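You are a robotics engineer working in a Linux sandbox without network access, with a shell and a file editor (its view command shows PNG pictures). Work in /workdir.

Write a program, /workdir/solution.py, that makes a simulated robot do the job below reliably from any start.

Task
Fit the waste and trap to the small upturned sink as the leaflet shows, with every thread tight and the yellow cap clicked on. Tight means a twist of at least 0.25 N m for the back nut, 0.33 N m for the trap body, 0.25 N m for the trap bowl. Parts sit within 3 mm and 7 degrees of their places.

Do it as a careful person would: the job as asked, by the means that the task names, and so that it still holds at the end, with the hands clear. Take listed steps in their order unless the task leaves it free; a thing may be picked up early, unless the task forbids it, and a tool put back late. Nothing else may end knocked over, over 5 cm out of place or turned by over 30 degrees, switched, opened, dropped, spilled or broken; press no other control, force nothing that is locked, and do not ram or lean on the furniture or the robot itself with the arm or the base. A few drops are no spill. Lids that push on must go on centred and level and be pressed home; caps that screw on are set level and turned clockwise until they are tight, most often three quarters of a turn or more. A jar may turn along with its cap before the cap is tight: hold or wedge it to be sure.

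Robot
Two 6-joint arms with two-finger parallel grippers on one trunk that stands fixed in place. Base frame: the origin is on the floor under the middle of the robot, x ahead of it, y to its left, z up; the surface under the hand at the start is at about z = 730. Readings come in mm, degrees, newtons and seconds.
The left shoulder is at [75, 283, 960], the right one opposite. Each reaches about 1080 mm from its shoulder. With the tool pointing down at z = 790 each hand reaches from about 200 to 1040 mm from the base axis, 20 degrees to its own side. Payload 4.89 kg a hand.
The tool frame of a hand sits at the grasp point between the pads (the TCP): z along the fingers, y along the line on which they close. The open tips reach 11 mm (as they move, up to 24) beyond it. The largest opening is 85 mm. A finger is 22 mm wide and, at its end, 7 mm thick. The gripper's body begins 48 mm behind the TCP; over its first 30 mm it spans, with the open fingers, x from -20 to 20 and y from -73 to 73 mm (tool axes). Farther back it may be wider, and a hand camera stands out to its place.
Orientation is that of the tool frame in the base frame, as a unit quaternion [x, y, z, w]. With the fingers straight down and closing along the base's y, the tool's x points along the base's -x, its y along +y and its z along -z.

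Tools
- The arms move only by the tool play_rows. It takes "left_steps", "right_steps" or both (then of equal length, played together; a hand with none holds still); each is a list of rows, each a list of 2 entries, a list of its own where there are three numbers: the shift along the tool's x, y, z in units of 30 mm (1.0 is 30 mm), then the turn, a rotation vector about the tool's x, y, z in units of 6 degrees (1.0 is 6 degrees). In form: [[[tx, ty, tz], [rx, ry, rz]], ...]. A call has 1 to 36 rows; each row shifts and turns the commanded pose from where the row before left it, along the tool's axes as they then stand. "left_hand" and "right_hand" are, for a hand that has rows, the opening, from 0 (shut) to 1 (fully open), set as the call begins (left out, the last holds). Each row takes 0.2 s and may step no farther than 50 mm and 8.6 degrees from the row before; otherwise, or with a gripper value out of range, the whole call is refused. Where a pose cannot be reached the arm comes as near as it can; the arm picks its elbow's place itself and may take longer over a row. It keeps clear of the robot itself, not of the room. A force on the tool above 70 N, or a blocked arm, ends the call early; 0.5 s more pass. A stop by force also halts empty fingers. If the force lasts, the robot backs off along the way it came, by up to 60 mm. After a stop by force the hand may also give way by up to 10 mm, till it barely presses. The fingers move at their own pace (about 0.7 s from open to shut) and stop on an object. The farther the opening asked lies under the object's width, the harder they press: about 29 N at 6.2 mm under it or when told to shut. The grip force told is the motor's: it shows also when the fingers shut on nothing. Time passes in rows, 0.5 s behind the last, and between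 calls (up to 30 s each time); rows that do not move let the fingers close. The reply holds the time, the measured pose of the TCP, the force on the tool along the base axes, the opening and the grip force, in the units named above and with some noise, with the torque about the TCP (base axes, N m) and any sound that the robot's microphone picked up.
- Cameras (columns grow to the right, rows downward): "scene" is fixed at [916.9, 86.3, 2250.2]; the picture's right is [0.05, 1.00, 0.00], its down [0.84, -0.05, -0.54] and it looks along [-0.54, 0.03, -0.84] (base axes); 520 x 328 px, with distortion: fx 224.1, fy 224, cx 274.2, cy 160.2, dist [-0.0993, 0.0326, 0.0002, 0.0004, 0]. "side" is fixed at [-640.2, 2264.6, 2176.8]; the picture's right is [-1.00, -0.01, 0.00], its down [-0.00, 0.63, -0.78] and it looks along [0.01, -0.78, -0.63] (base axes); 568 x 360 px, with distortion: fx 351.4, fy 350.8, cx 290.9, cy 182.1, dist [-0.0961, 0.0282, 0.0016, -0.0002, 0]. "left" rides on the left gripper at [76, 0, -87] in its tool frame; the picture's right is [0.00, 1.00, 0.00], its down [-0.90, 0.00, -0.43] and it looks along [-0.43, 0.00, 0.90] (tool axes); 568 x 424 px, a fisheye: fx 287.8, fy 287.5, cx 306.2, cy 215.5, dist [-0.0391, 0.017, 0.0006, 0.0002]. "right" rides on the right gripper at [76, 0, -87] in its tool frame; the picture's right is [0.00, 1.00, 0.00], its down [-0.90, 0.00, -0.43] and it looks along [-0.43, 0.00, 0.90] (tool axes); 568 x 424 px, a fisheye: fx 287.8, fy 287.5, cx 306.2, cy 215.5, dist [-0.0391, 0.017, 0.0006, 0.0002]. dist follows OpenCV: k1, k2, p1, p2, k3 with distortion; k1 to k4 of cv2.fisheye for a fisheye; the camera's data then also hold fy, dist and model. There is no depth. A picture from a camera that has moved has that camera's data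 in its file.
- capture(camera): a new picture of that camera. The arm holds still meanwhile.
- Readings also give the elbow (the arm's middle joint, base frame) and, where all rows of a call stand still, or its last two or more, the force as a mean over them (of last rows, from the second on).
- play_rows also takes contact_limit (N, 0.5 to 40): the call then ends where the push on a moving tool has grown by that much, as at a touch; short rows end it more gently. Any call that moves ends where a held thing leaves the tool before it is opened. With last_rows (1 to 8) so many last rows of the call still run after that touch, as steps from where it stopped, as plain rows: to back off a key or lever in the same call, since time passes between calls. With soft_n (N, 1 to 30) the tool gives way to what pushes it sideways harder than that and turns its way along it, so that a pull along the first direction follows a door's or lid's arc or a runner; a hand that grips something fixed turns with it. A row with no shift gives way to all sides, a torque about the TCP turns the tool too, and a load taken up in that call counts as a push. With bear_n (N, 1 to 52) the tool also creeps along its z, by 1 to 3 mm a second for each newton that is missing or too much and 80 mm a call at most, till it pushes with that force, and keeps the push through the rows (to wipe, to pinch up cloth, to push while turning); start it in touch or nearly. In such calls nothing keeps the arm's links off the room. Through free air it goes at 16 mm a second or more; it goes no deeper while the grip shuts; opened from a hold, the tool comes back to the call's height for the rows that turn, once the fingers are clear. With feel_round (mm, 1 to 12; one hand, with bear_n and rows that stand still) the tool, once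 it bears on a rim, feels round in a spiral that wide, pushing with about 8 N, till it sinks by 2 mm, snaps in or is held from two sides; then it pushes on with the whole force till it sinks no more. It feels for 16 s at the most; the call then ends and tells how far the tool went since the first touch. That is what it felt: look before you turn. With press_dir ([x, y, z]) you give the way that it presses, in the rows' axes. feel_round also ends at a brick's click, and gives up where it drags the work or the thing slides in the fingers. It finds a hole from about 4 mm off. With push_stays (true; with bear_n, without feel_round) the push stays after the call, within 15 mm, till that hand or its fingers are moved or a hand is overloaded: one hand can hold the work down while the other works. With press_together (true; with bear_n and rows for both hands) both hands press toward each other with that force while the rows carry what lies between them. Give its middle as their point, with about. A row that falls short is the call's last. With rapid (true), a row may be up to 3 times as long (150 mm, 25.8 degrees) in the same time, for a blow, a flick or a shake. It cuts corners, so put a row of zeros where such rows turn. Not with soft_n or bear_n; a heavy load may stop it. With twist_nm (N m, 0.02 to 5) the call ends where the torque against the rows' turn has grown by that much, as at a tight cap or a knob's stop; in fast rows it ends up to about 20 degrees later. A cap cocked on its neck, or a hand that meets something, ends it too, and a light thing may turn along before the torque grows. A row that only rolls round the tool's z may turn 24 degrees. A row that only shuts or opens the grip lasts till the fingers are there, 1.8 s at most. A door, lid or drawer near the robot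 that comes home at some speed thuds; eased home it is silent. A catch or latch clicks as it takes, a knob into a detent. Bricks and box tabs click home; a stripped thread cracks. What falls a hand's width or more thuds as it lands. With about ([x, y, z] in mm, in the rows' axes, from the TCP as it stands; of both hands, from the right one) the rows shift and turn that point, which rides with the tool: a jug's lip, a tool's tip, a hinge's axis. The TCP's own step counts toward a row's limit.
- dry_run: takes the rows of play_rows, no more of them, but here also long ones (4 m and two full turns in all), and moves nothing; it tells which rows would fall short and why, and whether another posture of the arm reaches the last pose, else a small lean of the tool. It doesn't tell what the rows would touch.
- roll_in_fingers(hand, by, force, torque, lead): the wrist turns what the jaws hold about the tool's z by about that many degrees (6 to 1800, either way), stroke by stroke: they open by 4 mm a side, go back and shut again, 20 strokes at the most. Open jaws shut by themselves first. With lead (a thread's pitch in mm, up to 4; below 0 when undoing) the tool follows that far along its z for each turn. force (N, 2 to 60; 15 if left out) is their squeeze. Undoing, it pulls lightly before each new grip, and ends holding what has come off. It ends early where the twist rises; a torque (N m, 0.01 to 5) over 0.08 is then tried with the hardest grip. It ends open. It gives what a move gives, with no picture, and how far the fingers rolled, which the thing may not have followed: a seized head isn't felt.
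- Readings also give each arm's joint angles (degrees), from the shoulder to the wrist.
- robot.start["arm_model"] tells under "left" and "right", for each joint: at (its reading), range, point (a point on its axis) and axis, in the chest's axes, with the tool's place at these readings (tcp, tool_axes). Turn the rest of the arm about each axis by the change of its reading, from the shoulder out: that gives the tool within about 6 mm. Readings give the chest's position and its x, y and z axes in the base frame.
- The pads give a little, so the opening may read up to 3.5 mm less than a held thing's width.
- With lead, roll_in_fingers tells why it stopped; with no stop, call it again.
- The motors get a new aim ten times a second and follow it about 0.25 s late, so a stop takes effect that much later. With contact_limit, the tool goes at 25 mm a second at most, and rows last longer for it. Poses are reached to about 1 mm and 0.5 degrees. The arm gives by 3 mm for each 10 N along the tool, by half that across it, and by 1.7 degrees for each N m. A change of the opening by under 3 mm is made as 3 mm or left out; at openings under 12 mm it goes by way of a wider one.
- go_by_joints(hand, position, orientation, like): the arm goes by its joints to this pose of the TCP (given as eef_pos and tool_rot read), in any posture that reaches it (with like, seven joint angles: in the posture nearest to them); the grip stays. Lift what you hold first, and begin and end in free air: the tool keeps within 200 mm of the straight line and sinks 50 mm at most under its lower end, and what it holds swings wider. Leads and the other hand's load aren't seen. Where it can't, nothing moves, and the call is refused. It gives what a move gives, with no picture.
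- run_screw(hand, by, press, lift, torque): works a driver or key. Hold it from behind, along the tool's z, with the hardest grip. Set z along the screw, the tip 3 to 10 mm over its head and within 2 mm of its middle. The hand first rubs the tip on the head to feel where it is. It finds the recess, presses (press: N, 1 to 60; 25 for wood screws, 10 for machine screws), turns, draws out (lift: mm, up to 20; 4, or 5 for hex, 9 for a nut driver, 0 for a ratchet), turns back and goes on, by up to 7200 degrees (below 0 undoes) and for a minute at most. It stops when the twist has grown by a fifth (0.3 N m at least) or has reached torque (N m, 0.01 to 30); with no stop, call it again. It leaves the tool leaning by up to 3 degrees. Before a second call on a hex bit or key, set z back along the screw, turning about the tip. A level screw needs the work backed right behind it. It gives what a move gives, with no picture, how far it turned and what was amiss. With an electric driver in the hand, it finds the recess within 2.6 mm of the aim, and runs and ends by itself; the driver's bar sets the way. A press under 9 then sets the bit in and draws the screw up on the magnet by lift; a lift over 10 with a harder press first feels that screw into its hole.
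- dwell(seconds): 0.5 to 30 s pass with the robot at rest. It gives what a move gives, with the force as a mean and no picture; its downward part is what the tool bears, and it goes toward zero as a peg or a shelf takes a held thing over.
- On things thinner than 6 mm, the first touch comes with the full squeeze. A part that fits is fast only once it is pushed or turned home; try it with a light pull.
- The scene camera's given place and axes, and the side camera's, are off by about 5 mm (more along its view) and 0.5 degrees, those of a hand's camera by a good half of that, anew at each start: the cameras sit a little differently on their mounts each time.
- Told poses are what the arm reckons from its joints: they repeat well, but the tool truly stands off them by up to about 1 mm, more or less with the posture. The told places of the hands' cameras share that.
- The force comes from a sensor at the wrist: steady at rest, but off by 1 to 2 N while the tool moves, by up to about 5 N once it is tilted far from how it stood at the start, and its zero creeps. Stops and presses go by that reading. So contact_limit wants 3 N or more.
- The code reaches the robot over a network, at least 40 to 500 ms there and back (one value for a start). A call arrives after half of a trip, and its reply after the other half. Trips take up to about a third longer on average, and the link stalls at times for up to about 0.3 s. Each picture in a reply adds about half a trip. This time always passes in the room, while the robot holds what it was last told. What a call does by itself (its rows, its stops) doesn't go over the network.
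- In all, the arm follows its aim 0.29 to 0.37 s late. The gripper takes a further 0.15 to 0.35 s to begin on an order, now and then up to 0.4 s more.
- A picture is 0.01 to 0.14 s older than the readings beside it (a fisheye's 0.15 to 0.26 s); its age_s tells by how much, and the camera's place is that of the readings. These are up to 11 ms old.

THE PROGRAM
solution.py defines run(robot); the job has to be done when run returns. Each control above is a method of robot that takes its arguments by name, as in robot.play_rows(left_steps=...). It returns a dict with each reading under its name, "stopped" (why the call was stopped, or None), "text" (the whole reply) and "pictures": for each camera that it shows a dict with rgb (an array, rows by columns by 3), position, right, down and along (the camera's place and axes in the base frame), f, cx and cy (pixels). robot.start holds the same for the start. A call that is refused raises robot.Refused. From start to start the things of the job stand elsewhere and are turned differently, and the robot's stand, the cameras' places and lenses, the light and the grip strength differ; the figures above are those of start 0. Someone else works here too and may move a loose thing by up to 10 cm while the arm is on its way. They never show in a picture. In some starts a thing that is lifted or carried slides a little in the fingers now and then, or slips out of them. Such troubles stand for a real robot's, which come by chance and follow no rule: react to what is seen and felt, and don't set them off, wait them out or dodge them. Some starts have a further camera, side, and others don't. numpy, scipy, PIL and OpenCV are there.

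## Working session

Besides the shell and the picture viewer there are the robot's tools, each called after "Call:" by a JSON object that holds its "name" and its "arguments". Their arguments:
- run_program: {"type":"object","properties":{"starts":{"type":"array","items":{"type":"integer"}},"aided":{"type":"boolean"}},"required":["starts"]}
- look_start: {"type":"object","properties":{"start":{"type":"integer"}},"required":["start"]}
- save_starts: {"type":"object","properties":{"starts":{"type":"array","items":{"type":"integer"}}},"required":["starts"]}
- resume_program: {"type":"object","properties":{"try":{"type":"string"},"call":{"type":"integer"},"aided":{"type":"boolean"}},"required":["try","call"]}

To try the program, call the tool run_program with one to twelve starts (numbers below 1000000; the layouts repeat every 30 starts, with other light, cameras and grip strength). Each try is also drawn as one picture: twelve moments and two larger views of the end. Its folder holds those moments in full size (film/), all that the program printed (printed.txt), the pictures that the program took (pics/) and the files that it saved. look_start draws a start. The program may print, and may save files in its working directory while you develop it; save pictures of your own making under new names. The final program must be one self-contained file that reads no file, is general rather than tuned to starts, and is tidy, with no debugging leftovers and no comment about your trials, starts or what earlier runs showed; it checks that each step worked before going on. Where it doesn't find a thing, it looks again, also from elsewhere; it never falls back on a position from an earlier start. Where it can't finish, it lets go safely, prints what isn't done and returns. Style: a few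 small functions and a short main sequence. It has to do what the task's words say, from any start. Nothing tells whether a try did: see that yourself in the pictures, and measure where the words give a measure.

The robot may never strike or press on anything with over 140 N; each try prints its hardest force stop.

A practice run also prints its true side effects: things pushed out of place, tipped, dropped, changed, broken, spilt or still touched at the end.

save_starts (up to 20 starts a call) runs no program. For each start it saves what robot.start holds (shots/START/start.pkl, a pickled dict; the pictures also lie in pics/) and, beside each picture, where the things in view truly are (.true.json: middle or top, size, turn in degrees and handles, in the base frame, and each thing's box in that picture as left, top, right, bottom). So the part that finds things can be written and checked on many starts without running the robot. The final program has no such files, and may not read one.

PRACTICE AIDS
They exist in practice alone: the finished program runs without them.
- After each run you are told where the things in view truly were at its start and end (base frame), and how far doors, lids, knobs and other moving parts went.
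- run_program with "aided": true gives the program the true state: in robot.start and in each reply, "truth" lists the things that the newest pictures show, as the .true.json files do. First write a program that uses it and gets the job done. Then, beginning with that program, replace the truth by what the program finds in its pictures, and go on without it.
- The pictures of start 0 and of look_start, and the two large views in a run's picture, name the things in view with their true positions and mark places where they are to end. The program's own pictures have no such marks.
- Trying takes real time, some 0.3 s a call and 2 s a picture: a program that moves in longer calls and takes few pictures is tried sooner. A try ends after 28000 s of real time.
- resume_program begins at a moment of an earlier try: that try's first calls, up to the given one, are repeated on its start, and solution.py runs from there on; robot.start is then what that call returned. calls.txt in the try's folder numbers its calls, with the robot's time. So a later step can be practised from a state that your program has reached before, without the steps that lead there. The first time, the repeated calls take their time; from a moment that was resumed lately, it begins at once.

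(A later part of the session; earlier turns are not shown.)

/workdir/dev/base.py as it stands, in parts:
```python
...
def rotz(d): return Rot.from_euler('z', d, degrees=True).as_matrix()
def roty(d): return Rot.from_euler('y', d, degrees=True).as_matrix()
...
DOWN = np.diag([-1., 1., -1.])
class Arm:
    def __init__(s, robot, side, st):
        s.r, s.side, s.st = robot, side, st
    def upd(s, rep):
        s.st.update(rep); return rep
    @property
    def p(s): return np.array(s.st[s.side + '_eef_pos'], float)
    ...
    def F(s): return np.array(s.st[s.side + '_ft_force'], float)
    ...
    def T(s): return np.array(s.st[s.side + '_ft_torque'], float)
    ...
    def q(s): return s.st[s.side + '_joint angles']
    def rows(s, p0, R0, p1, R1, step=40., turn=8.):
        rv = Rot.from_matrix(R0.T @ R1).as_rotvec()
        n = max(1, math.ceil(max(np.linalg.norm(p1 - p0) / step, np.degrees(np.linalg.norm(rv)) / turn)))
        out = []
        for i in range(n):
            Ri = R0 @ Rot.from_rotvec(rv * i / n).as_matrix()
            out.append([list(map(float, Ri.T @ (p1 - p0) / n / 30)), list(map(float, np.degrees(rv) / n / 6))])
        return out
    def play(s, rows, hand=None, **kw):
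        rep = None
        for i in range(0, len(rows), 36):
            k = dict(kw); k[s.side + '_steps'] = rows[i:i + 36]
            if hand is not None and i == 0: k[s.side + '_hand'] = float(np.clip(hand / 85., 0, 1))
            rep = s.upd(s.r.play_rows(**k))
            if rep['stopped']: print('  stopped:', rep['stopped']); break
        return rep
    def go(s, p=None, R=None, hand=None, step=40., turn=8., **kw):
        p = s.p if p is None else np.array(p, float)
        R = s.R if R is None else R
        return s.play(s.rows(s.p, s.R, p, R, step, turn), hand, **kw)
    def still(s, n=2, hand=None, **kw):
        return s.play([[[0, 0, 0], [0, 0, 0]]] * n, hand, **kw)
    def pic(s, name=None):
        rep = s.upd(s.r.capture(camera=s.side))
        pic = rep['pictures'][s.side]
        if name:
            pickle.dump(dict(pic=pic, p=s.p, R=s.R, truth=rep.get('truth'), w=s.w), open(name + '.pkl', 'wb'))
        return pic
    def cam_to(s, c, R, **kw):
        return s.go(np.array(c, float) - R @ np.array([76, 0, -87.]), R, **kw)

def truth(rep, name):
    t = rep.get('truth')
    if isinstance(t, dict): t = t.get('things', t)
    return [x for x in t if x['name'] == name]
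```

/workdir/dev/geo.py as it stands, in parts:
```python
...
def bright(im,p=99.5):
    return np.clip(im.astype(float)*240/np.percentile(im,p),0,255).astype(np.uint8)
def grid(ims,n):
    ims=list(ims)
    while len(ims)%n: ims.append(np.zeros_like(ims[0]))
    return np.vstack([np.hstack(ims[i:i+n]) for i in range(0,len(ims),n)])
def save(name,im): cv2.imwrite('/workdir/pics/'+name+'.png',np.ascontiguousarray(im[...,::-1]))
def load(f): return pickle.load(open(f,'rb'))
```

View /workdir/pics/p0.png

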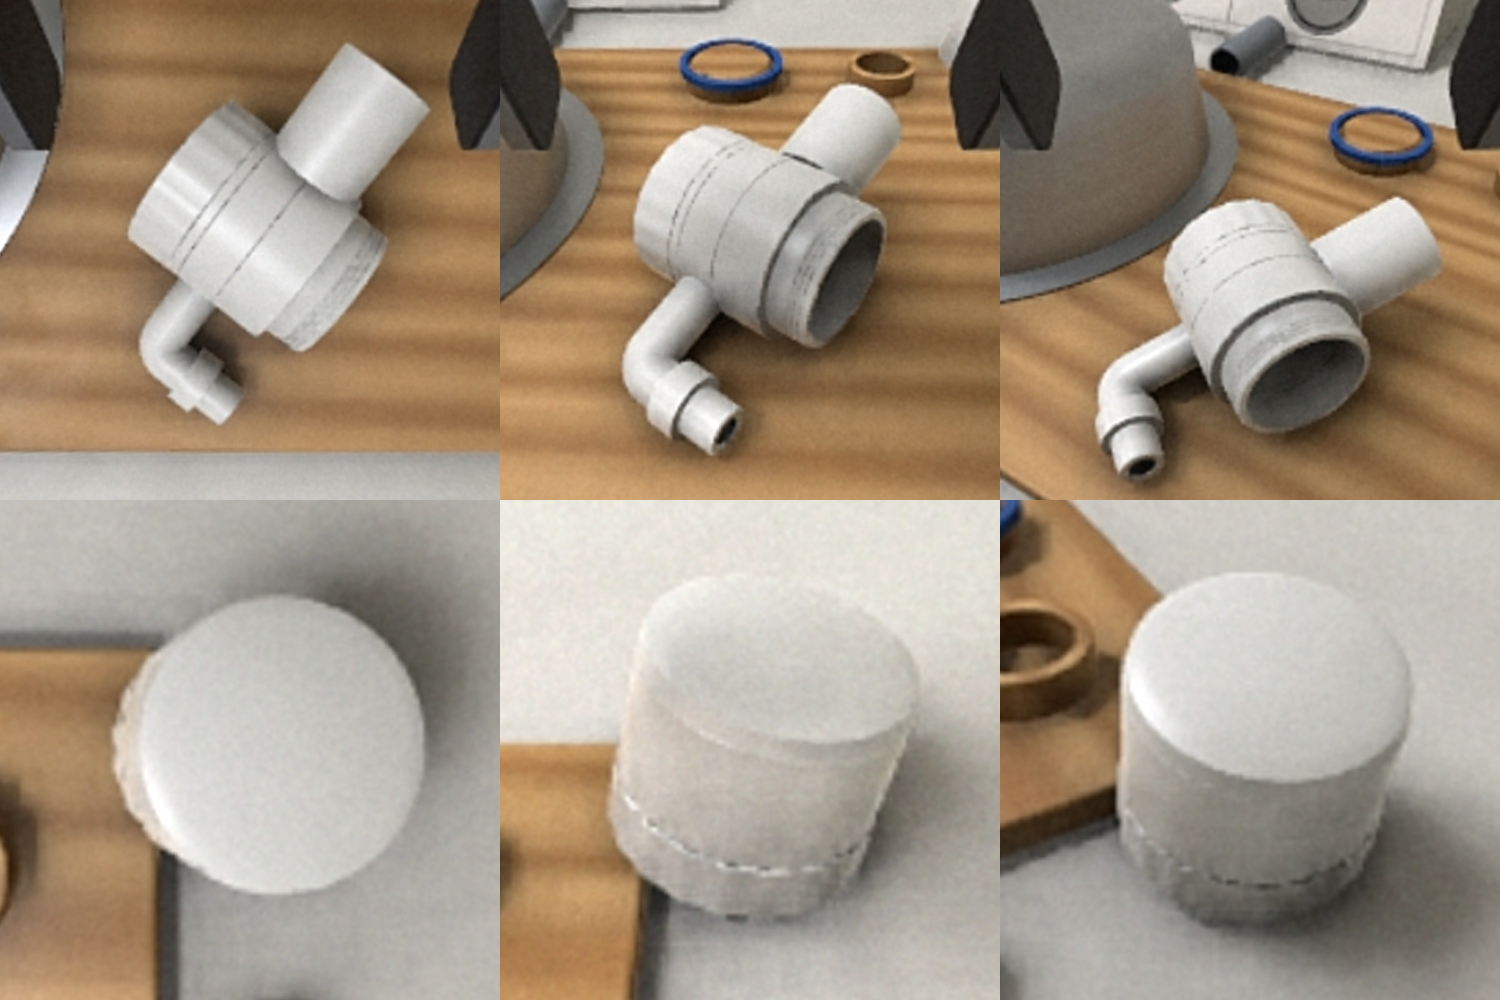

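View /workdir/pics/p1.png

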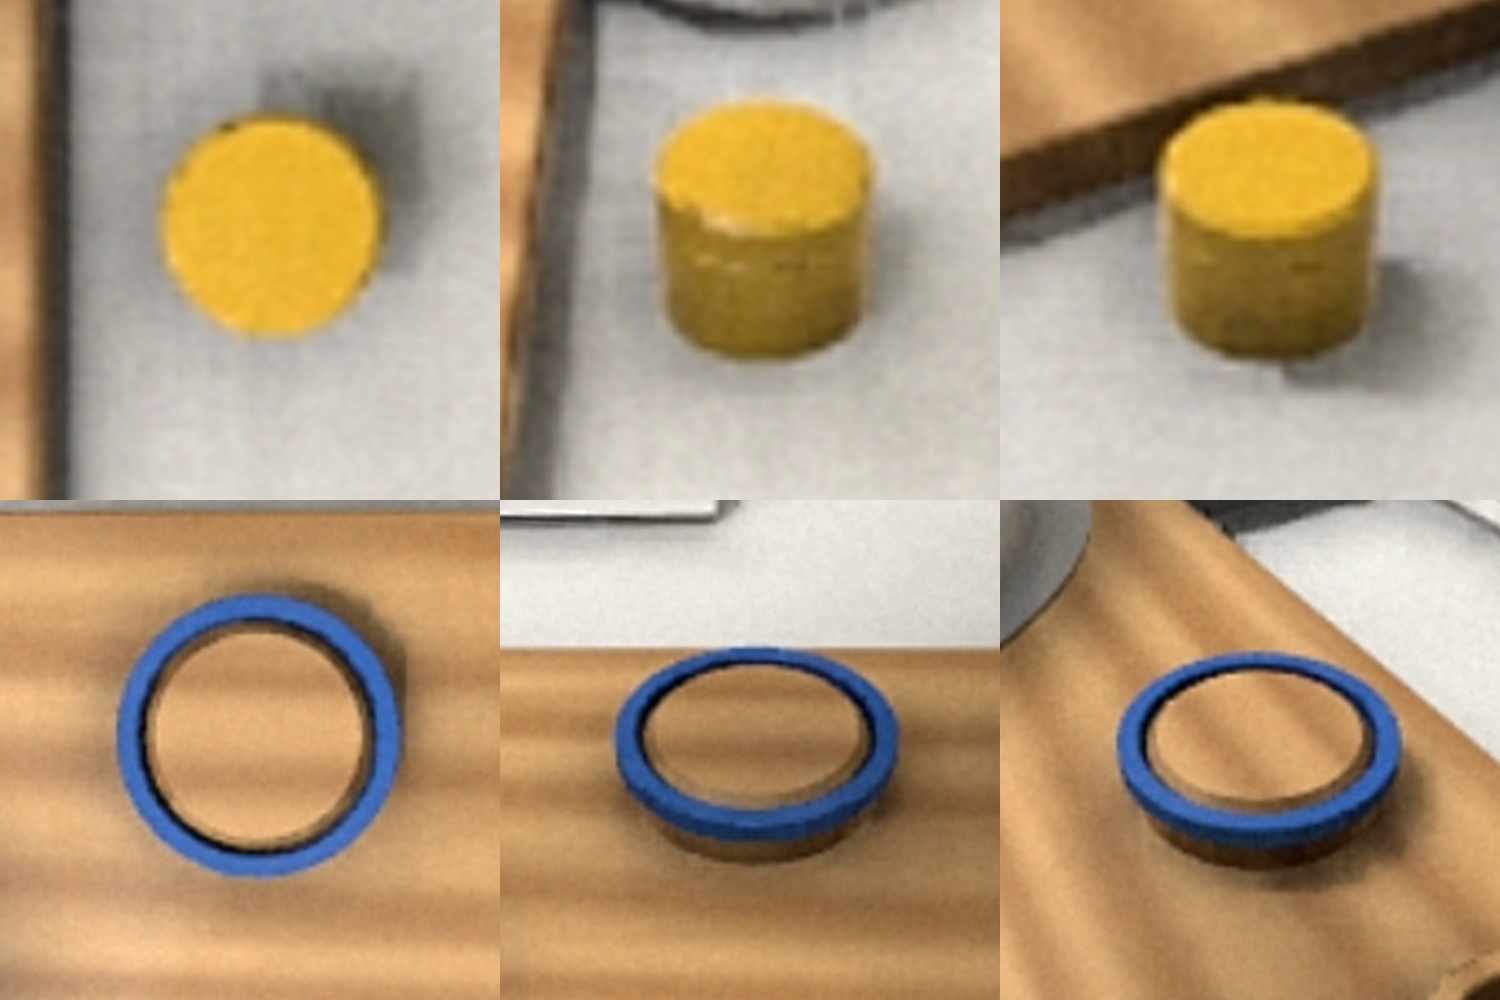

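View /workdir/pics/p2.png

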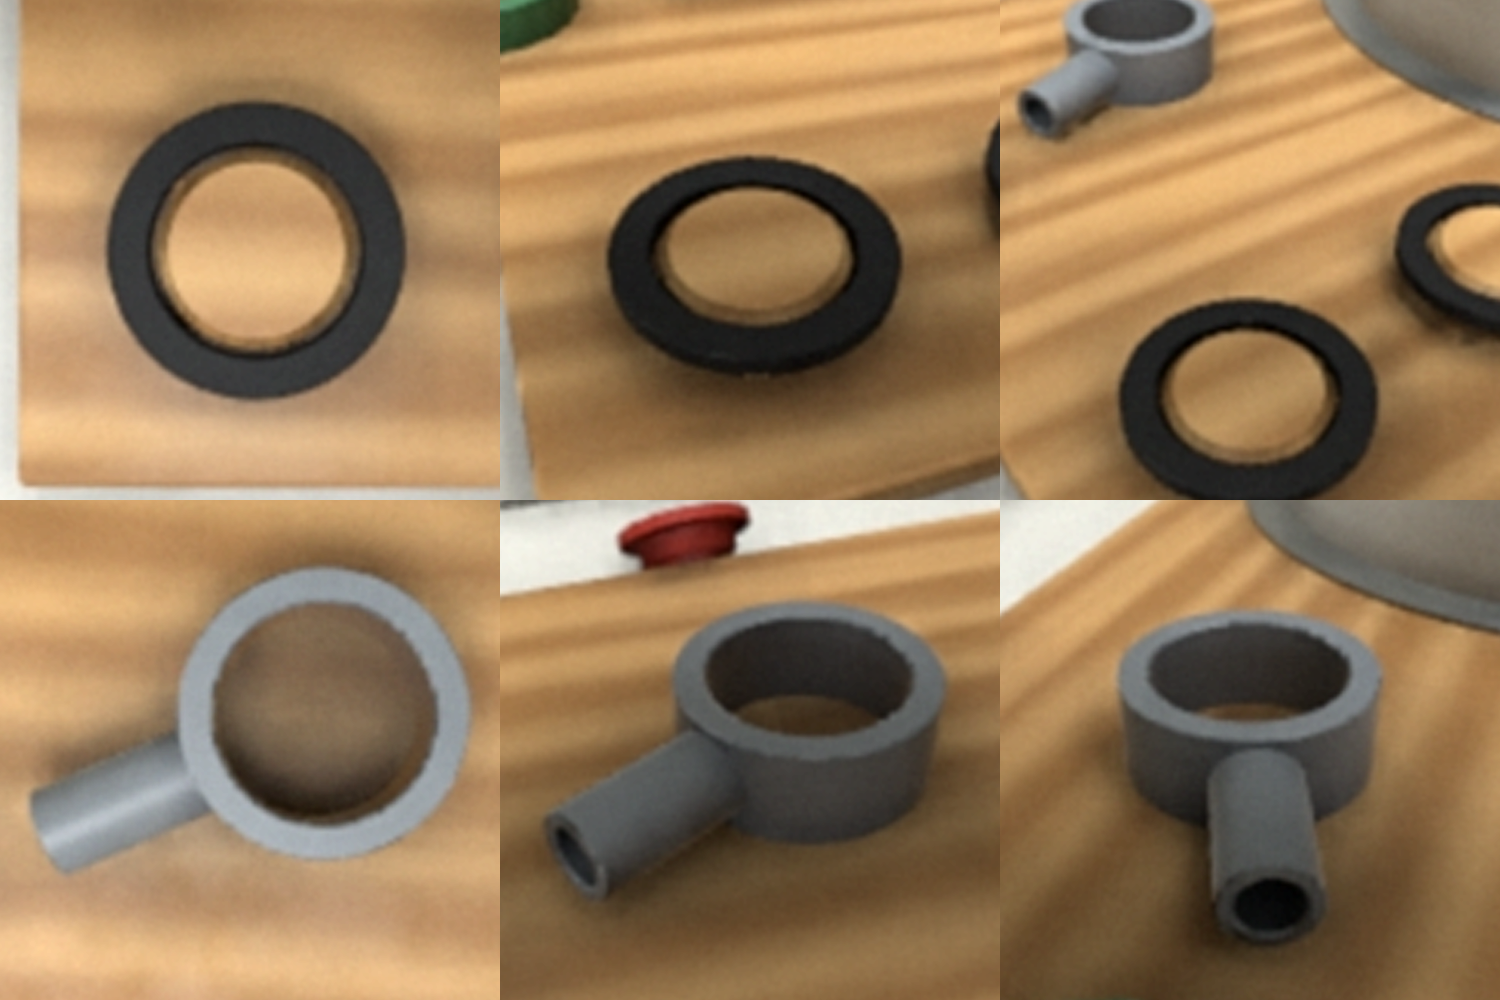

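View /workdir/pics/p3.png

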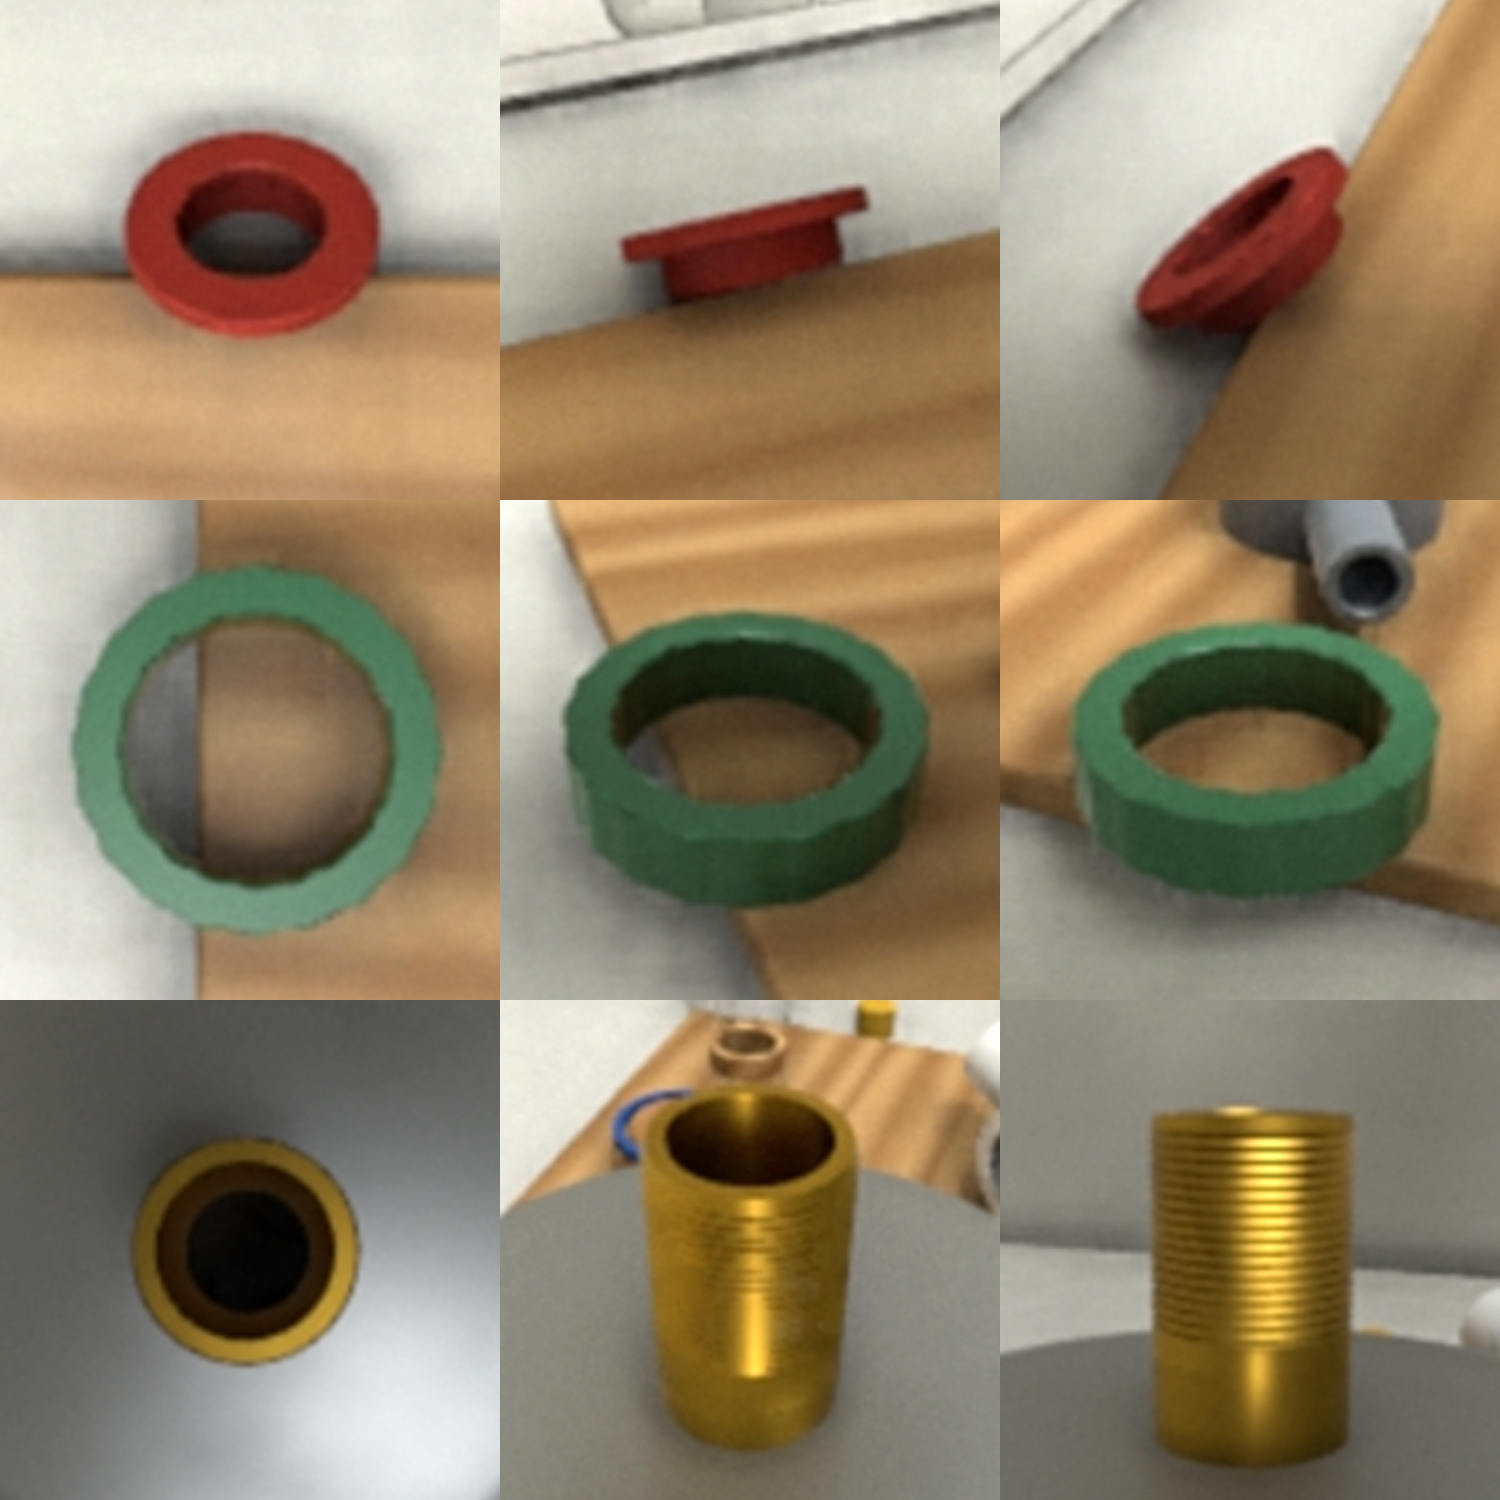

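```bash
cd /workdir; cat >> dev/base.py <<'E'

CAM = np.array([-0.43, 0, 0.9]); CAM /= np.linalg.norm(CAM)
def tip(w): return math.sqrt(57.1**2 - (w / 2 - 4.9)**2) - 32
def show(A, tag, *names):
    t = A.st.get('truth') or []
    s = '; '.join(f"{x['name']} {x['centre']} y{x['yaw']} t{x['tilt']}" for x in t if x['name'] in names)
    print(f"[{A.st['time_s']:.0f}] {tag}: p{A.p.tolist()} w{A.w} g{A.st[A.side+'_grasp_force']} F{A.F.tolist()} T{A.T.tolist()} q7 {A.q[6]} | {s}")
def extra(rep):
    keys = ('time_s', 'left_', 'right_', 'chest', 'left j', 'right j')
    for l in rep['text'].split('\n'):
        if not l.startswith(keys): print('    >', l)
def view(A, c, dist, tilt, yaw=0, name=None):
    Rt = rotz(yaw) @ roty(25.5 - tilt) @ DOWN
    A.cam_to(np.array(c) - Rt @ CAM * dist, Rt); A.still(2)
    if name: return A.pic(name)
E
cat > dev/e3.py <<'E'
def run(robot):
    st = dict(robot.start)
    L, R = Arm(robot, 'left', st), Arm(robot, 'right', st)
    S = np.array(truth(st, 'small upturned sink')[0]['centre']); S[2] = 0
    R.go([S[0], S[1] - 330, 1000])
    view(R, S + [0, 0, 860], 260, 75, 70, 'obs0')
    L.go(S + [-20, 230, 980], DOWN); L.pic('l0')
    show(L, 'start', 'rubber washer')
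    for k, (dy, w) in enumerate([(185, 55.0)]):
        c = S + [-100, dy, 0]
        L.go(c + [0, 0, 830], DOWN, hand=68); show(L, 'above', 'rubber washer')
        L.go(c + [0, 0, 746 + tip(56)], DOWN, step=15); show(L, 'down', 'rubber washer')
        extra(L.still(4, hand=w)); show(L, 'shut', 'rubber washer')
        L.go(c + [0, 0, 830], DOWN, step=15); L.pic('held'); show(L, 'up', 'rubber washer')
        L.go(c + [0, 0, 930], DOWN); L.go(S + [0, 0, 915], DOWN); L.still(2); L.pic('over'); R.pic('obs1'); show(L, 'over', 'rubber washer')
        for z in (900, 890, 870, 850, 838):
            extra(L.go(S + [0, 0, z], DOWN, step=5, contact_limit=4)); show(L, f'z{z}', 'rubber washer')
        R.pic('obs2')
        extra(L.still(3, hand=66)); show(L, 'open', 'rubber washer')
        L.go(S + [0, 0, 950], DOWN); R.pic('obs3'); show(L, 'away', 'rubber washer')
E
cat dev/base.py dev/e3.py > solution.py
```

```text
(no output)
```

Call:
{"name": "run_program", "arguments": {"starts": [11], "aided": true}}

```text
start 11: the program ran to its end; ended at 30 s after 25 calls; force stops 0; side effects: none; picture: runs/006_start11/film.png
truly, at the start (base frame, mm): rubber washer middle [320.0, 70.0, 751.0], turned -90.0 degrees; overflow collar middle [431.0, 70.0, 751.0], turned 0.0 degrees; rubber washer middle [320.0, 155.0, 751.0], turned -90.0 degrees; tail seal middle [567.0, 50.0, 745.0], turned 115.0 degrees; dip tube middle [552.0, -394.0, 775.0], turned 59.0 degrees; trap seal middle [520.0, -300.0, 751.0], turned -90.0 degrees; back nut middle [447.0, 163.0, 747.0], turned 38.0 degrees; trap body middle [320.0, -340.0, 773.0], turned -90.0 degrees; trap bowl middle [428.0, -466.0, 754.0], turned 8.0 degrees; blanking cap middle [393.0, -368.0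, 749.0], turned -65.0 degrees; small upturned sink middle [420.0, -115.0, 811.0], turned -90.0 degrees; wooden parts board middle [420.0, -115.0, 742.0], turned -90.0 degrees; waste leaflet middle [714.0, -139.0, 863.0], turned -87.0 degrees
truly, at the end (base frame, mm): rubber washer middle [420.0, -115.0, 820.0], turned -90.0 degrees; overflow collar middle [431.0, 70.0, 751.0], turned 0.0 degrees; rubber washer middle [320.0, 155.0, 751.0], turned -90.0 degrees; tail seal middle [567.0, 50.0, 745.0], turned 116.0 degrees; dip tube middle [552.0, -394.0, 775.0], turned 59.0 degrees; trap seal middle [520.0, -300.0, 751.0], turned -90.0 degrees; back nut middle [447.0, 163.0, 747.0], turned 38.0 degrees; trap body middle [320.0, -340.0, 773.0], turned -90.0 degrees; trap bowl middle [428.0, -466.0, 754.0], turned 8.0 degrees; blanking cap middle [393.0, -368.0, 749.0], turned -65.0 degrees; small upturned sink middle [420.0, -115.0, 811.0], turned -90.0 degrees; wooden parts board middle [420.0, -115.0, 742.0], turned -90.0 degrees; waste leaflet middle [714.0, -139.0, 863.0], turned -87.0 degrees
0] y-90.0 t0
[9] above: p[320.3, 70.4, 830.1] w68.4 g0.0 F[0.5, -0.4, 0.6] T[0.07, 0.09, 0.01] q7 35.5 | rubber washer [320.0, 70.0, 751.0] y-90.0 t0; rubber washer [320.0, 155.0, 751.0] y-90.0 t0
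[11] down: p[320.0, 70.0, 765.9] w68.4 g0.1 F[0.2, 0.7, -0.3] T[-0.08, 0.04, 0.02] q7 35.5 | rubber washer [320.0, 70.0, 751.0] y-90.0 t0; rubber washer [320.0, 155.0, 751.0] y-90.0 t0
    > head pan, tilt: [-17.2, 57.9]
[13] shut: p[319.9, 69.9, 766.0] w56.7 g4.6 F[0.4, 0.5, -0.2] T[-0.06, 0.07, 0.02] q7 35.5 | rubber washer [320.0, 70.0, 752.0] y-90.0 t2; rubber washer [320.0, 155.0, 751.0] y-90.0 t0
[15] up: p[320.0, 70.0, 829.9] w56.7 g3.9 F[0.3, 0.5, -0.3] T[-0.09, 0.04, 0.0] q7 35.5 | rubber washer [320.0, 70.0, 816.0] y-90.0 t2; rubber washer [320.0, 155.0, 751.0] y-90.0 t0
[19] over: p[419.8, -115.5, 914.2] w56.7 g4.3 F[0.4, 0.7, 1.0] T[-0.1, 0.07, 0.0] q7 44.1 | rubber washer [420.0, -116.0, 900.0] y-90.0 t2; rubber washer [320.0, 155.0, 751.0] y-90.0 t0
    > head pan, tilt: [-17.2, 57.9]
[21] z900: p[419.8, -114.9, 900.4] w56.7 g4.5 F[0.4, 0.1, 0.4] T[-0.01, 0.08, 0.0] q7 44.1 | rubber washer [420.0, -115.0, 886.0] y-90.0 t2; rubber washer [320.0, 155.0, 751.0] y-90.0 t0
    > head pan, tilt: [-17.2, 57.9]
[22] z890: p[420.3, -114.4, 889.8] w56.7 g4.6 F[0.5, 0.7, 0.2] T[-0.09, 0.08, 0.01] q7 44.0 | rubber washer [420.0, -115.0, 876.0] y-90.0 t2; rubber washer [320.0, 155.0, 751.0] y-90.0 t0
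    > head pan, tilt: [-17.2, 57.9]
[24] z870: p[420.2, -115.4, 869.9] w56.7 g4.4 F[0.8, 0.1, 0.5] T[-0.01, 0.11, 0.02] q7 44.2 | rubber washer [420.0, -115.0, 856.0] y-90.0 t1; rubber washer [320.0, 155.0, 751.0] y-90.0 t0
    > head pan, tilt: [-17.2, 57.9]
[25] z850: p[420.3, -115.3, 849.9] w56.7 g4.3 F[1.0, -0.3, 0.0] T[0.03, 0.17, 0.02] q7 44.1 | rubber washer [420.0, -115.0, 836.0] y-90.0 t2; rubber washer [320.0, 155.0, 751.0] y-90.0 t0
    > head pan, tilt: [-17.2, 57.9]
[27] z838: p[419.8, -114.4, 837.6] w56.7 g4.1 F[0.1, -0.6, -0.2] T[0.09, 0.01, 0.0] q7 44.1 | rubber washer [420.0, -115.0, 824.0] y-90.0 t2; rubber washer [320.0, 155.0, 751.0] y-90.0 t0
    > head pan, tilt: [-17.2, 57.9]
[28] open: p[419.8, -114.4, 837.7] w66.3 g0.0 F[0.0, -0.3, 0.3] T[0.04, 0.0, 0.01] q7 44.1 | rubber washer [420.0, -115.0, 820.0] y-90.0 t0; rubber washer [320.0, 155.0, 751.0] y-90.0 t0
[30] away: p[420.0, -114.7, 950.3] w66.8 g0.0 F[0.5, 0.1, 0.5] T[-0.02, 0.07, 0.0] q7 44.1 | rubber washer [420.0, -115.0, 820.0] y-90.0 t0; rubber washer [320.0, 155.0, 751.0] y-90.0 t0
```

```bash
cd /workdir; python3 - <<'E'
import sys,glob; sys.path.insert(0,'dev')
from geo import *
d='runs/006_start11/'
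save('a',grid([bright(load(d+n+'.pkl')['pic']['rgb'][::-1,::-1]) for n in ['l0','held','over','obs1','obs2','obs3']],3))
E
```

```text
(no output)
```

View /workdir/pics/a.png

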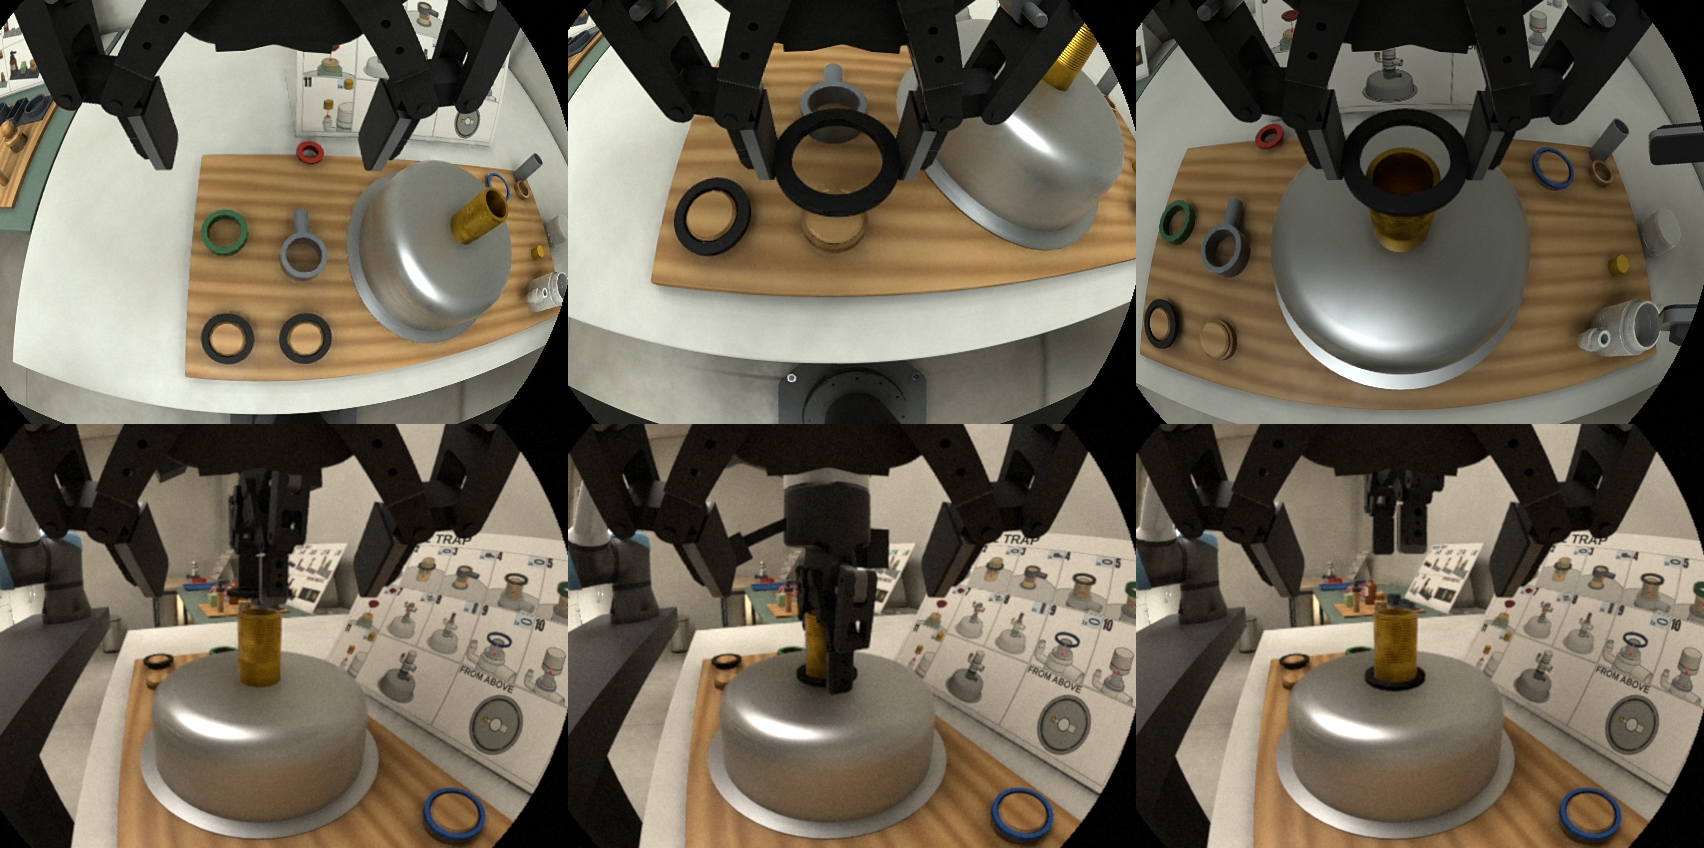

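```bash
cd /workdir; python3 - <<'E'
s=open('dev/base.py').read()
s=s.replace("""        s.r, s.side, s.st = robot, side, st
""","""        s.r, s.side, s.st = robot, side, st
        s.sync()
    def sync(s): s.cp, s.cR = s.p, s.R
""")
s=s.replace("""            if rep['stopped']: print('  stopped:', rep['stopped']); break
""","""            if rep['stopped']: print('  stopped:', rep['stopped']); s.sync(); break
            for t, r in rows[i:i + 36]:
                s.cp = s.cp + s.cR @ np.array(t, float) * 30
                s.cR = s.cR @ Rot.from_rotvec(np.radians(np.array(r, float) * 6)).as_matrix()
            if 'bear_n' in kw or 'soft_n' in kw: s.sync()
""")
s=s.replace("""        p = s.p if p is None else np.array(p, float)
        R = s.R if R is None else R
        return s.play(s.rows(s.p, s.R, p, R, step, turn), hand, **kw)""","""        p = s.cp if p is None else np.array(p, float)
        R = s.cR if R is None else R
        return s.play(s.rows(s.cp, s.cR, p, R, step, turn), hand, **kw)
    def roll(s, deg, per=12., dz=0., **kw):
        n = max(1, math.ceil(abs(deg) / per))
        return s.play([[[0, 0, dz / n / 30], [0, 0, deg / n / 6]]] * n, **kw)""")
s=s.replace("keys = ('time_s',","keys = ('time_s', 'head pan',")
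open('dev/base.py','w').write(s)
E
cat > dev/e4.py <<'E'
def run(robot):
    st = dict(robot.start)
    L, R = Arm(robot, 'left', st), Arm(robot, 'right', st)
    T = {t['name']: t for t in st['truth']}
    S = np.array(T['small upturned sink']['centre']); S[2] = 0
    R.go([S[0], S[1] - 330, 1000])
    view(R, S + [0, 0, 860], 280, 75, 70, 'obs0')
    L.go(S + [-20, 230, 980], DOWN); L.pic('l0')
    def washer(dy, zend):
        c = S + [-100, dy, 0]
        L.go(c + [0, 0, 830], DOWN, hand=68)
        L.go(c + [0, 0, 747 + tip(56)], DOWN, step=15)
        L.still(4, hand=55)
        L.go(c + [0, 0, 930], DOWN); L.go(S + [0, 0, 915], DOWN); show(L, 'over', 'rubber washer')
        extra(L.go(S + [0, 0, zend + 1 + tip(56)], DOWN, step=5, contact_limit=4)); show(L, 'down', 'rubber washer')
        L.still(3, hand=66); L.go(S + [0, 0, 930], DOWN); show(L, 'away', 'rubber washer')
    washer(185, 818)
    c = S + [11 - 15.5, 185, 0]
    L.go(c + [0, 0, 930], DOWN, hand=70); L.go(c + [0, 0, 745 + tip(53)], DOWN, step=20)
    L.still(5, hand=48); show(L, 'collar', 'overflow collar')
    L.go(c + [0, 0, 930]); L.go(S + [0, 0, 915], rotz(-90) @ DOWN); L.pic('collar'); show(L, 'over', 'overflow collar')
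    extra(L.go(S + [0, 0, 822 + 5 + tip(53) - 2], step=5, contact_limit=4)); show(L, 'down', 'overflow collar')
    L.still(3, hand=66); L.go(S + [0, 0, 930]); show(L, 'away', 'overflow collar')
    L.go(S + [-100, 270, 930], DOWN)
    washer(270, 844)
    c = np.array(T['back nut']['centre']); c[2] = 0
    L.go(c + [0, 0, 930], DOWN, hand=70); L.go(c + [0, 0, 742 + tip(55)], DOWN, step=20)
    L.still(5, hand=48); show(L, 'nut', 'back nut')
    L.go(c + [0, 0, 930]); L.go(S + [0, 0, 915], rotz(120) @ DOWN); L.pic('nut'); show(L, 'over', 'back nut')
    extra(L.go(S + [0, 0, 849 + 2 + tip(55) - 2], step=5, contact_limit=5)); show(L, 'down', 'back nut')
    R.pic('obs1'); show(L, 'down', 'back nut')
    L.still(3); show(L, 'still', 'back nut')
    for i in range(8):
        extra(L.roll(30, bear_n=5, twist_nm=0.3)); show(L, f'roll{i}', 'back nut', 'small upturned sink', 'overflow collar')
    R.pic('obs2')
E
cat dev/base.py dev/e4.py > solution.py
```

```text
(no output)
```

Call:
{"name": "run_program", "arguments": {"starts": [11], "aided": true}}

```text
start 11: the program ran to its end; ended at 87 s after 50 calls; force stops 0; side effects: waste backnut is still touched; picture: runs/007_start11/film.png
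truly, at the start (base frame, mm): rubber washer middle [320.0, 70.0, 751.0], turned -90.0 degrees; overflow collar middle [431.0, 70.0, 751.0], turned 0.0 degrees; rubber washer middle [320.0, 155.0, 751.0], turned -90.0 degrees; tail seal middle [567.0, 50.0, 745.0], turned 115.0 degrees; dip tube middle [552.0, -394.0, 775.0], turned 59.0 degrees; trap seal middle [520.0, -300.0, 751.0], turned -90.0 degrees; back nut middle [447.0, 163.0, 747.0], turned 38.0 degrees; trap body middle [320.0, -340.0, 773.0], turned -90.0 degrees; trap bowl middle [428.0, -466.0, 754.0], turned 8.0 degrees; blanking cap middle [393.0, -368.0, 749.0], turned -65.0 degrees; small upturned sink middle [420.0, -115.0, 811.0], turned -90.0 degrees; wooden parts board middle [420.0, -115.0, 742.0], turned -90.0 degrees; waste leaflet middle [714.0, -139.0, 863.0], turned -87.0 degrees
truly, at the end (base frame, mm): rubber washer middle [421.0, -115.0, 820.0], turned -90.0 degrees; overflow collar middle [421.0, -130.0, 834.0], turned -90.0 degrees; rubber washer middle [420.0, -115.0, 847.0], turned -89.0 degrees; tail seal middle [567.0, 50.0, 745.0], turned 115.0 degrees; dip tube middle [552.0, -394.0, 775.0], turned 59.0 degrees; trap seal middle [520.0, -300.0, 751.0], turned -90.0 degrees; back nut middle [420.0, -115.0, 862.0], turned -81.0 degrees; trap body middle [320.0, -340.0, 773.0], turned -90.0 degrees; trap bowl middle [428.0, -466.0, 754.0], turned 8.0 degrees; blanking cap middle [393.0, -368.0, 749.0], turned -65.0 degrees; small upturned sink middle [420.0, -115.0, 811.0], turned -90.0 degrees; wooden parts board middle [420.0, -115.0, 742.0], turned -90.0 degrees; waste leaflet middle [714.0, -139.0, 863.0], turned -87.0 degrees
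 10 (left hand): the force on the tool changed by as much as was asked; the commanded pose now lies on the row's line, as far along as the tool got
[75] down: p[420.0, -114.7, 880.2] w55.6 g29.6 F[0.3, -0.2, 1.3] T[0.0, 0.03, -0.01] q7 164.0 | back nut [420.0, -115.0, 864.0] y159.0 t0
[75] down: p[420.0, -114.7, 880.2] w55.6 g29.6 F[0.3, -0.2, 1.3] T[0.0, 0.03, -0.01] q7 164.0 | back nut [420.0, -115.0, 864.0] y159.0 t0
[76] still: p[420.0, -114.7, 880.2] w55.6 g30.0 F[0.4, -0.4, 0.9] T[0.04, 0.04, -0.02] q7 164.0 | back nut [420.0, -115.0, 864.0] y159.0 t0
[78] roll0: p[420.2, -114.6, 880.0] w55.6 g30.3 F[0.1, 0.5, 2.9] T[0.02, 0.08, 0.04] q7 134.1 | overflow collar [421.0, -130.0, 834.0] y-90.0 t0; back nut [420.0, -115.0, 864.0] y129.0 t0; small upturned sink [420.0, -115.0, 811.0] y-90.0 t0
[79] roll1: p[420.3, -114.6, 879.8] w55.6 g30.7 F[0.2, -0.2, 3.4] T[0.1, 0.06, 0.05] q7 104.0 | overflow collar [421.0, -130.0, 834.0] y-90.0 t0; back nut [420.0, -115.0, 863.0] y99.0 t0; small upturned sink [420.0, -115.0, 811.0] y-90.0 t0
[80] roll2: p[420.4, -114.7, 879.7] w55.6 g31.1 F[-0.3, -0.4, 5.8] T[0.18, 0.06, 0.07] q7 74.1 | overflow collar [421.0, -130.0, 834.0] y-90.0 t0; back nut [420.0, -115.0, 863.0] y69.0 t0; small upturned sink [420.0, -115.0, 811.0] y-90.0 t0
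[82] roll3: p[420.7, -114.9, 879.3] w55.6 g30.6 F[-0.5, 0.2, 5.7] T[0.12, 0.02, 0.05] q7 44.0 | overflow collar [421.0, -130.0, 834.0] y-90.0 t0; back nut [420.0, -115.0, 863.0] y39.0 t0; small upturned sink [420.0, -115.0, 811.0] y-90.0 t0
[83] roll4: p[420.7, -115.0, 879.1] w55.6 g30.4 F[0.0, -0.1, 3.5] T[0.06, 0.02, 0.06] q7 14.0 | overflow collar [421.0, -130.0, 834.0] y-90.0 t0; back nut [420.0, -115.0, 863.0] y9.0 t0; small upturned sink [420.0, -115.0, 811.0] y-90.0 t0
[84] roll5: p[420.6, -115.2, 878.9] w55.6 g30.6 F[-0.1, -0.2, 5.8] T[0.17, 0.11, 0.03] q7 -16.0 | overflow collar [421.0, -130.0, 834.0] y-90.0 t0; back nut [420.0, -115.0, 863.0] y-21.0 t0; small upturned sink [420.0, -115.0, 811.0] y-90.0 t0
[85] roll6: p[420.2, -115.1, 878.8] w55.6 g30.5 F[0.5, 0.1, 4.1] T[0.03, 0.13, 0.06] q7 -45.8 | overflow collar [421.0, -130.0, 834.0] y-90.0 t0; back nut [420.0, -115.0, 862.0] y-51.0 t0; small upturned sink [420.0, -115.0, 811.0] y-90.0 t0
[87] roll7: p[420.0, -115.1, 878.6] w55.6 g31.0 F[-0.8, -2.7, 3.5] T[0.03, 0.02, 0.05] q7 -76.0 | overflow collar [421.0, -130.0, 834.0] y-90.0 t0; back nut [420.0, -115.0, 862.0] y-81.0 t0; small upturned sink [420.0, -115.0, 811.0] y-90.0 t0
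```

```bash
cd /workdir; cat $(ls -d runs/*/ | tail -1)printed.txt | cut -c1-330
```

```text
[17] over: p[420.2, -114.9, 915.2] w56.7 g5.0 F[0.0, 0.5, 0.4] T[-0.08, 0.04, 0.0] q7 44.1 | rubber washer [420.0, -115.0, 901.0] y-90.0 t2; rubber washer [320.0, 155.0, 751.0] y-90.0 t0
[21] down: p[420.0, -114.8, 839.5] w56.7 g4.6 F[0.3, 0.5, 0.5] T[-0.07, 0.04, 0.02] q7 44.1 | rubber washer [420.0, -115.0, 825.0] y-90.0 t2; rubber washer [320.0, 155.0, 751.0] y-90.0 t0
[24] away: p[420.0, -114.7, 930.1] w66.8 g0.1 F[0.3, -0.5, -0.2] T[0.08, 0.04, -0.01] q7 44.1 | rubber washer [420.0, -115.0, 820.0] y-90.0 t0; rubber washer [320.0, 155.0, 751.0] y-90.0 t0
[30] collar: p[415.6, 69.9, 766.8] w52.8 g17.1 F[0.0, 0.1, 0.2] T[-0.04, 0.01, 0.01] q7 29.0 | overflow collar [431.0, 70.0, 751.0] y0.0 t0
[36] over: p[420.5, -114.9, 916.0] w52.8 g20.8 F[0.4, 0.3, -0.2] T[-0.05, 0.07, 0.01] q7 -45.7 | overflow collar [421.0, -130.0, 900.0] y-90.0 t0
  stopped: stopped in row 14 (left hand): the force on the tool changed by as much as was asked; the commanded pose now lies on the row's line, as far along as the tool got
    > stopped in row 14 (left hand): the force on the tool changed by as much as was asked; the commanded pose now lies on the row's line, as far along as the tool got
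[40] down: p[420.5, -114.9, 849.6] w52.8 g20.8 F[1.0, 0.3, 0.5] T[-0.05, 0.15, 0.01] q7 -45.7 | overflow collar [421.0, -130.0, 834.0] y-90.0 t0
[43] away: p[419.7, -114.2, 930.3] w66.3 g0.2 F[0.5, 0.2, 0.2] T[-0.02, 0.07, 0.0] q7 -45.6 | overflow collar [421.0, -130.0, 834.0] y-90.0 t0
[55] over: p[419.2, -115.9, 914.7] w56.7 g4.4 F[0.6, -0.6, 0.1] T[0.07, 0.11, 0.01] q7 43.9 | rubber washer [420.0, -115.0, 820.0] y-90.0 t0; rubber washer [418.0, -116.0, 900.0] y-90.0 t2
  stopped: stopped in row 6 (left hand): the force on the tool changed by as much as was asked; the commanded pose now lies on the row's line, as far along as the tool got
    > stopped in row 6 (left hand): the force on the tool changed by as much as was asked; the commanded pose now lies on the row's line, as far along as the tool got
[57] down: p[419.1, -115.5, 895.6] w56.7 g4.3 F[0.6, -0.1, 0.5] T[0.01, 0.1, 0.0] q7 43.8 | rubber washer [420.0, -115.0, 820.0] y-90.0 t0; rubber washer [418.0, -115.0, 883.0] y-90.0 t13
[60] away: p[420.6, -114.5, 930.7] w66.3 g0.0 F[0.3, 0.0, 0.2] T[0.01, 0.06, 0.0] q7 43.7 | rubber washer [420.0, -115.0, 820.0] y-90.0 t0; rubber washer [419.0, -116.0, 878.0] y-89.0 t23
[66] nut: p[447.4, 163.0, 763.6] w55.6 g30.4 F[0.4, -0.1, 3.2] T[0.08, 0.13, 0.0] q7 17.0 | back nut [447.0, 163.0, 747.0] y38.0 t0
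[72] over: p[420.8, -115.1, 915.6] w55.6 g31.1 F[0.3, 0.8, 0.5] T[-0.12, 0.07, -0.01] q7 164.1 | back nut [421.0, -116.0, 899.0] y158.0 t0
  stopped: stopped in row 10 (left hand): the force on the tool changed by as much as was asked; the commanded pose now lies on the row's line, as far along as the tool got
    > stopped in row 10 (left hand): the force on the tool changed by as much as was asked; the commanded pose now lies on the row's line, as far along as the tool got
[75] down: p[420.0, -114.7, 880.2] w55.6 g29.6 F[0.3, -0.2, 1.3] T[0.0, 0.03, -0.01] q7 164.0 | back nut [420.0, -115.0, 864.0] y159.0 t0
[75] down: p[420.0, -114.7, 880.2] w55.6 g29.6 F[0.3, -0.2, 1.3] T[0.0, 0.03, -0.01] q7 164.0 | back nut [420.0, -115.0, 864.0] y159.0 t0
[76] still: p[420.0, -114.7, 880.2] w55.6 g30.0 F[0.4, -0.4, 0.9] T[0.04, 0.04, -0.02] q7 164.0 | back nut [420.0, -115.0, 864.0] y159.0 t0
[78] roll0: p[420.2, -114.6, 880.0] w55.6 g30.3 F[0.1, 0.5, 2.9] T[0.02, 0.08, 0.04] q7 134.1 | overflow collar [421.0, -130.0, 834.0] y-90.0 t0; back nut [420.0, -115.0, 864.0] y129.0 t0; small upturned sink [420.0, -115.0, 811.0] y-90.0 t0
[79] roll1: p[420.3, -114.6, 879.8] w55.6 g30.7 F[0.2, -0.2, 3.4] T[0.1, 0.06, 0.05] q7 104.0 | overflow collar [421.0, -130.0, 834.0] y-90.0 t0; back nut [420.0, -115.0, 863.0] y99.0 t0; small upturned sink [420.0, -115.0, 811.0] y-90.0 t0
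[80] roll2: p[420.4, -114.7, 879.7] w55.6 g31.1 F[-0.3, -0.4, 5.8] T[0.18, 0.06, 0.07] q7 74.1 | overflow collar [421.0, -130.0, 834.0] y-90.0 t0; back nut [420.0, -115.0, 863.0] y69.0 t0; small upturned sink [420.0, -115.0, 811.0] y-90.0 t0
[82] roll3: p[420.7, -114.9, 879.3] w55.6 g30.6 F[-0.5, 0.2, 5.7] T[0.12, 0.02, 0.05] q7 44.0 | overflow collar [421.0, -130.0, 834.0] y-90.0 t0; back nut [420.0, -115.0, 863.0] y39.0 t0; small upturned sink [420.0, -115.0, 811.0] y-90.0 t0
[83] roll4: p[420.7, -115.0, 879.1] w55.6 g30.4 F[0.0, -0.1, 3.5] T[0.06, 0.02, 0.06] q7 14.0 | overflow collar [421.0, -130.0, 834.0] y-90.0 t0; back nut [420.0, -115.0, 863.0] y9.0 t0; small upturned sink [420.0, -115.0, 811.0] y-90.0 t0
[84] roll5: p[420.6, -115.2, 878.9] w55.6 g30.6 F[-0.1, -0.2, 5.8] T[0.17, 0.11, 0.03] q7 -16.0 | overflow collar [421.0, -130.0, 834.0] y-90.0 t0; back nut [420.0, -115.0, 863.0] y-21.0 t0; small upturned sink [420.0, -115.0, 811.0] y-90.0 t0
[85] roll6: p[420.2, -115.1, 878.8] w55.6 g30.5 F[0.5, 0.1, 4.1] T[0.03, 0.13, 0.06] q7 -45.8 | overflow collar [421.0, -130.0, 834.0] y-90.0 t0; back nut [420.0, -115.0, 862.0] y-51.0 t0; small upturned sink [420.0, -115.0, 811.0] y-90.0 t0
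[87] roll7: p[420.0, -115.1, 878.6] w55.6 g31.0 F[-0.8, -2.7, 3.5] T[0.03, 0.02, 0.05] q7 -76.0 | overflow collar [421.0, -130.0, 834.0] y-90.0 t0; back nut [420.0, -115.0, 862.0] y-81.0 t0; small upturned sink [420.0, -115.0, 811.0] y-90.0 t0
```

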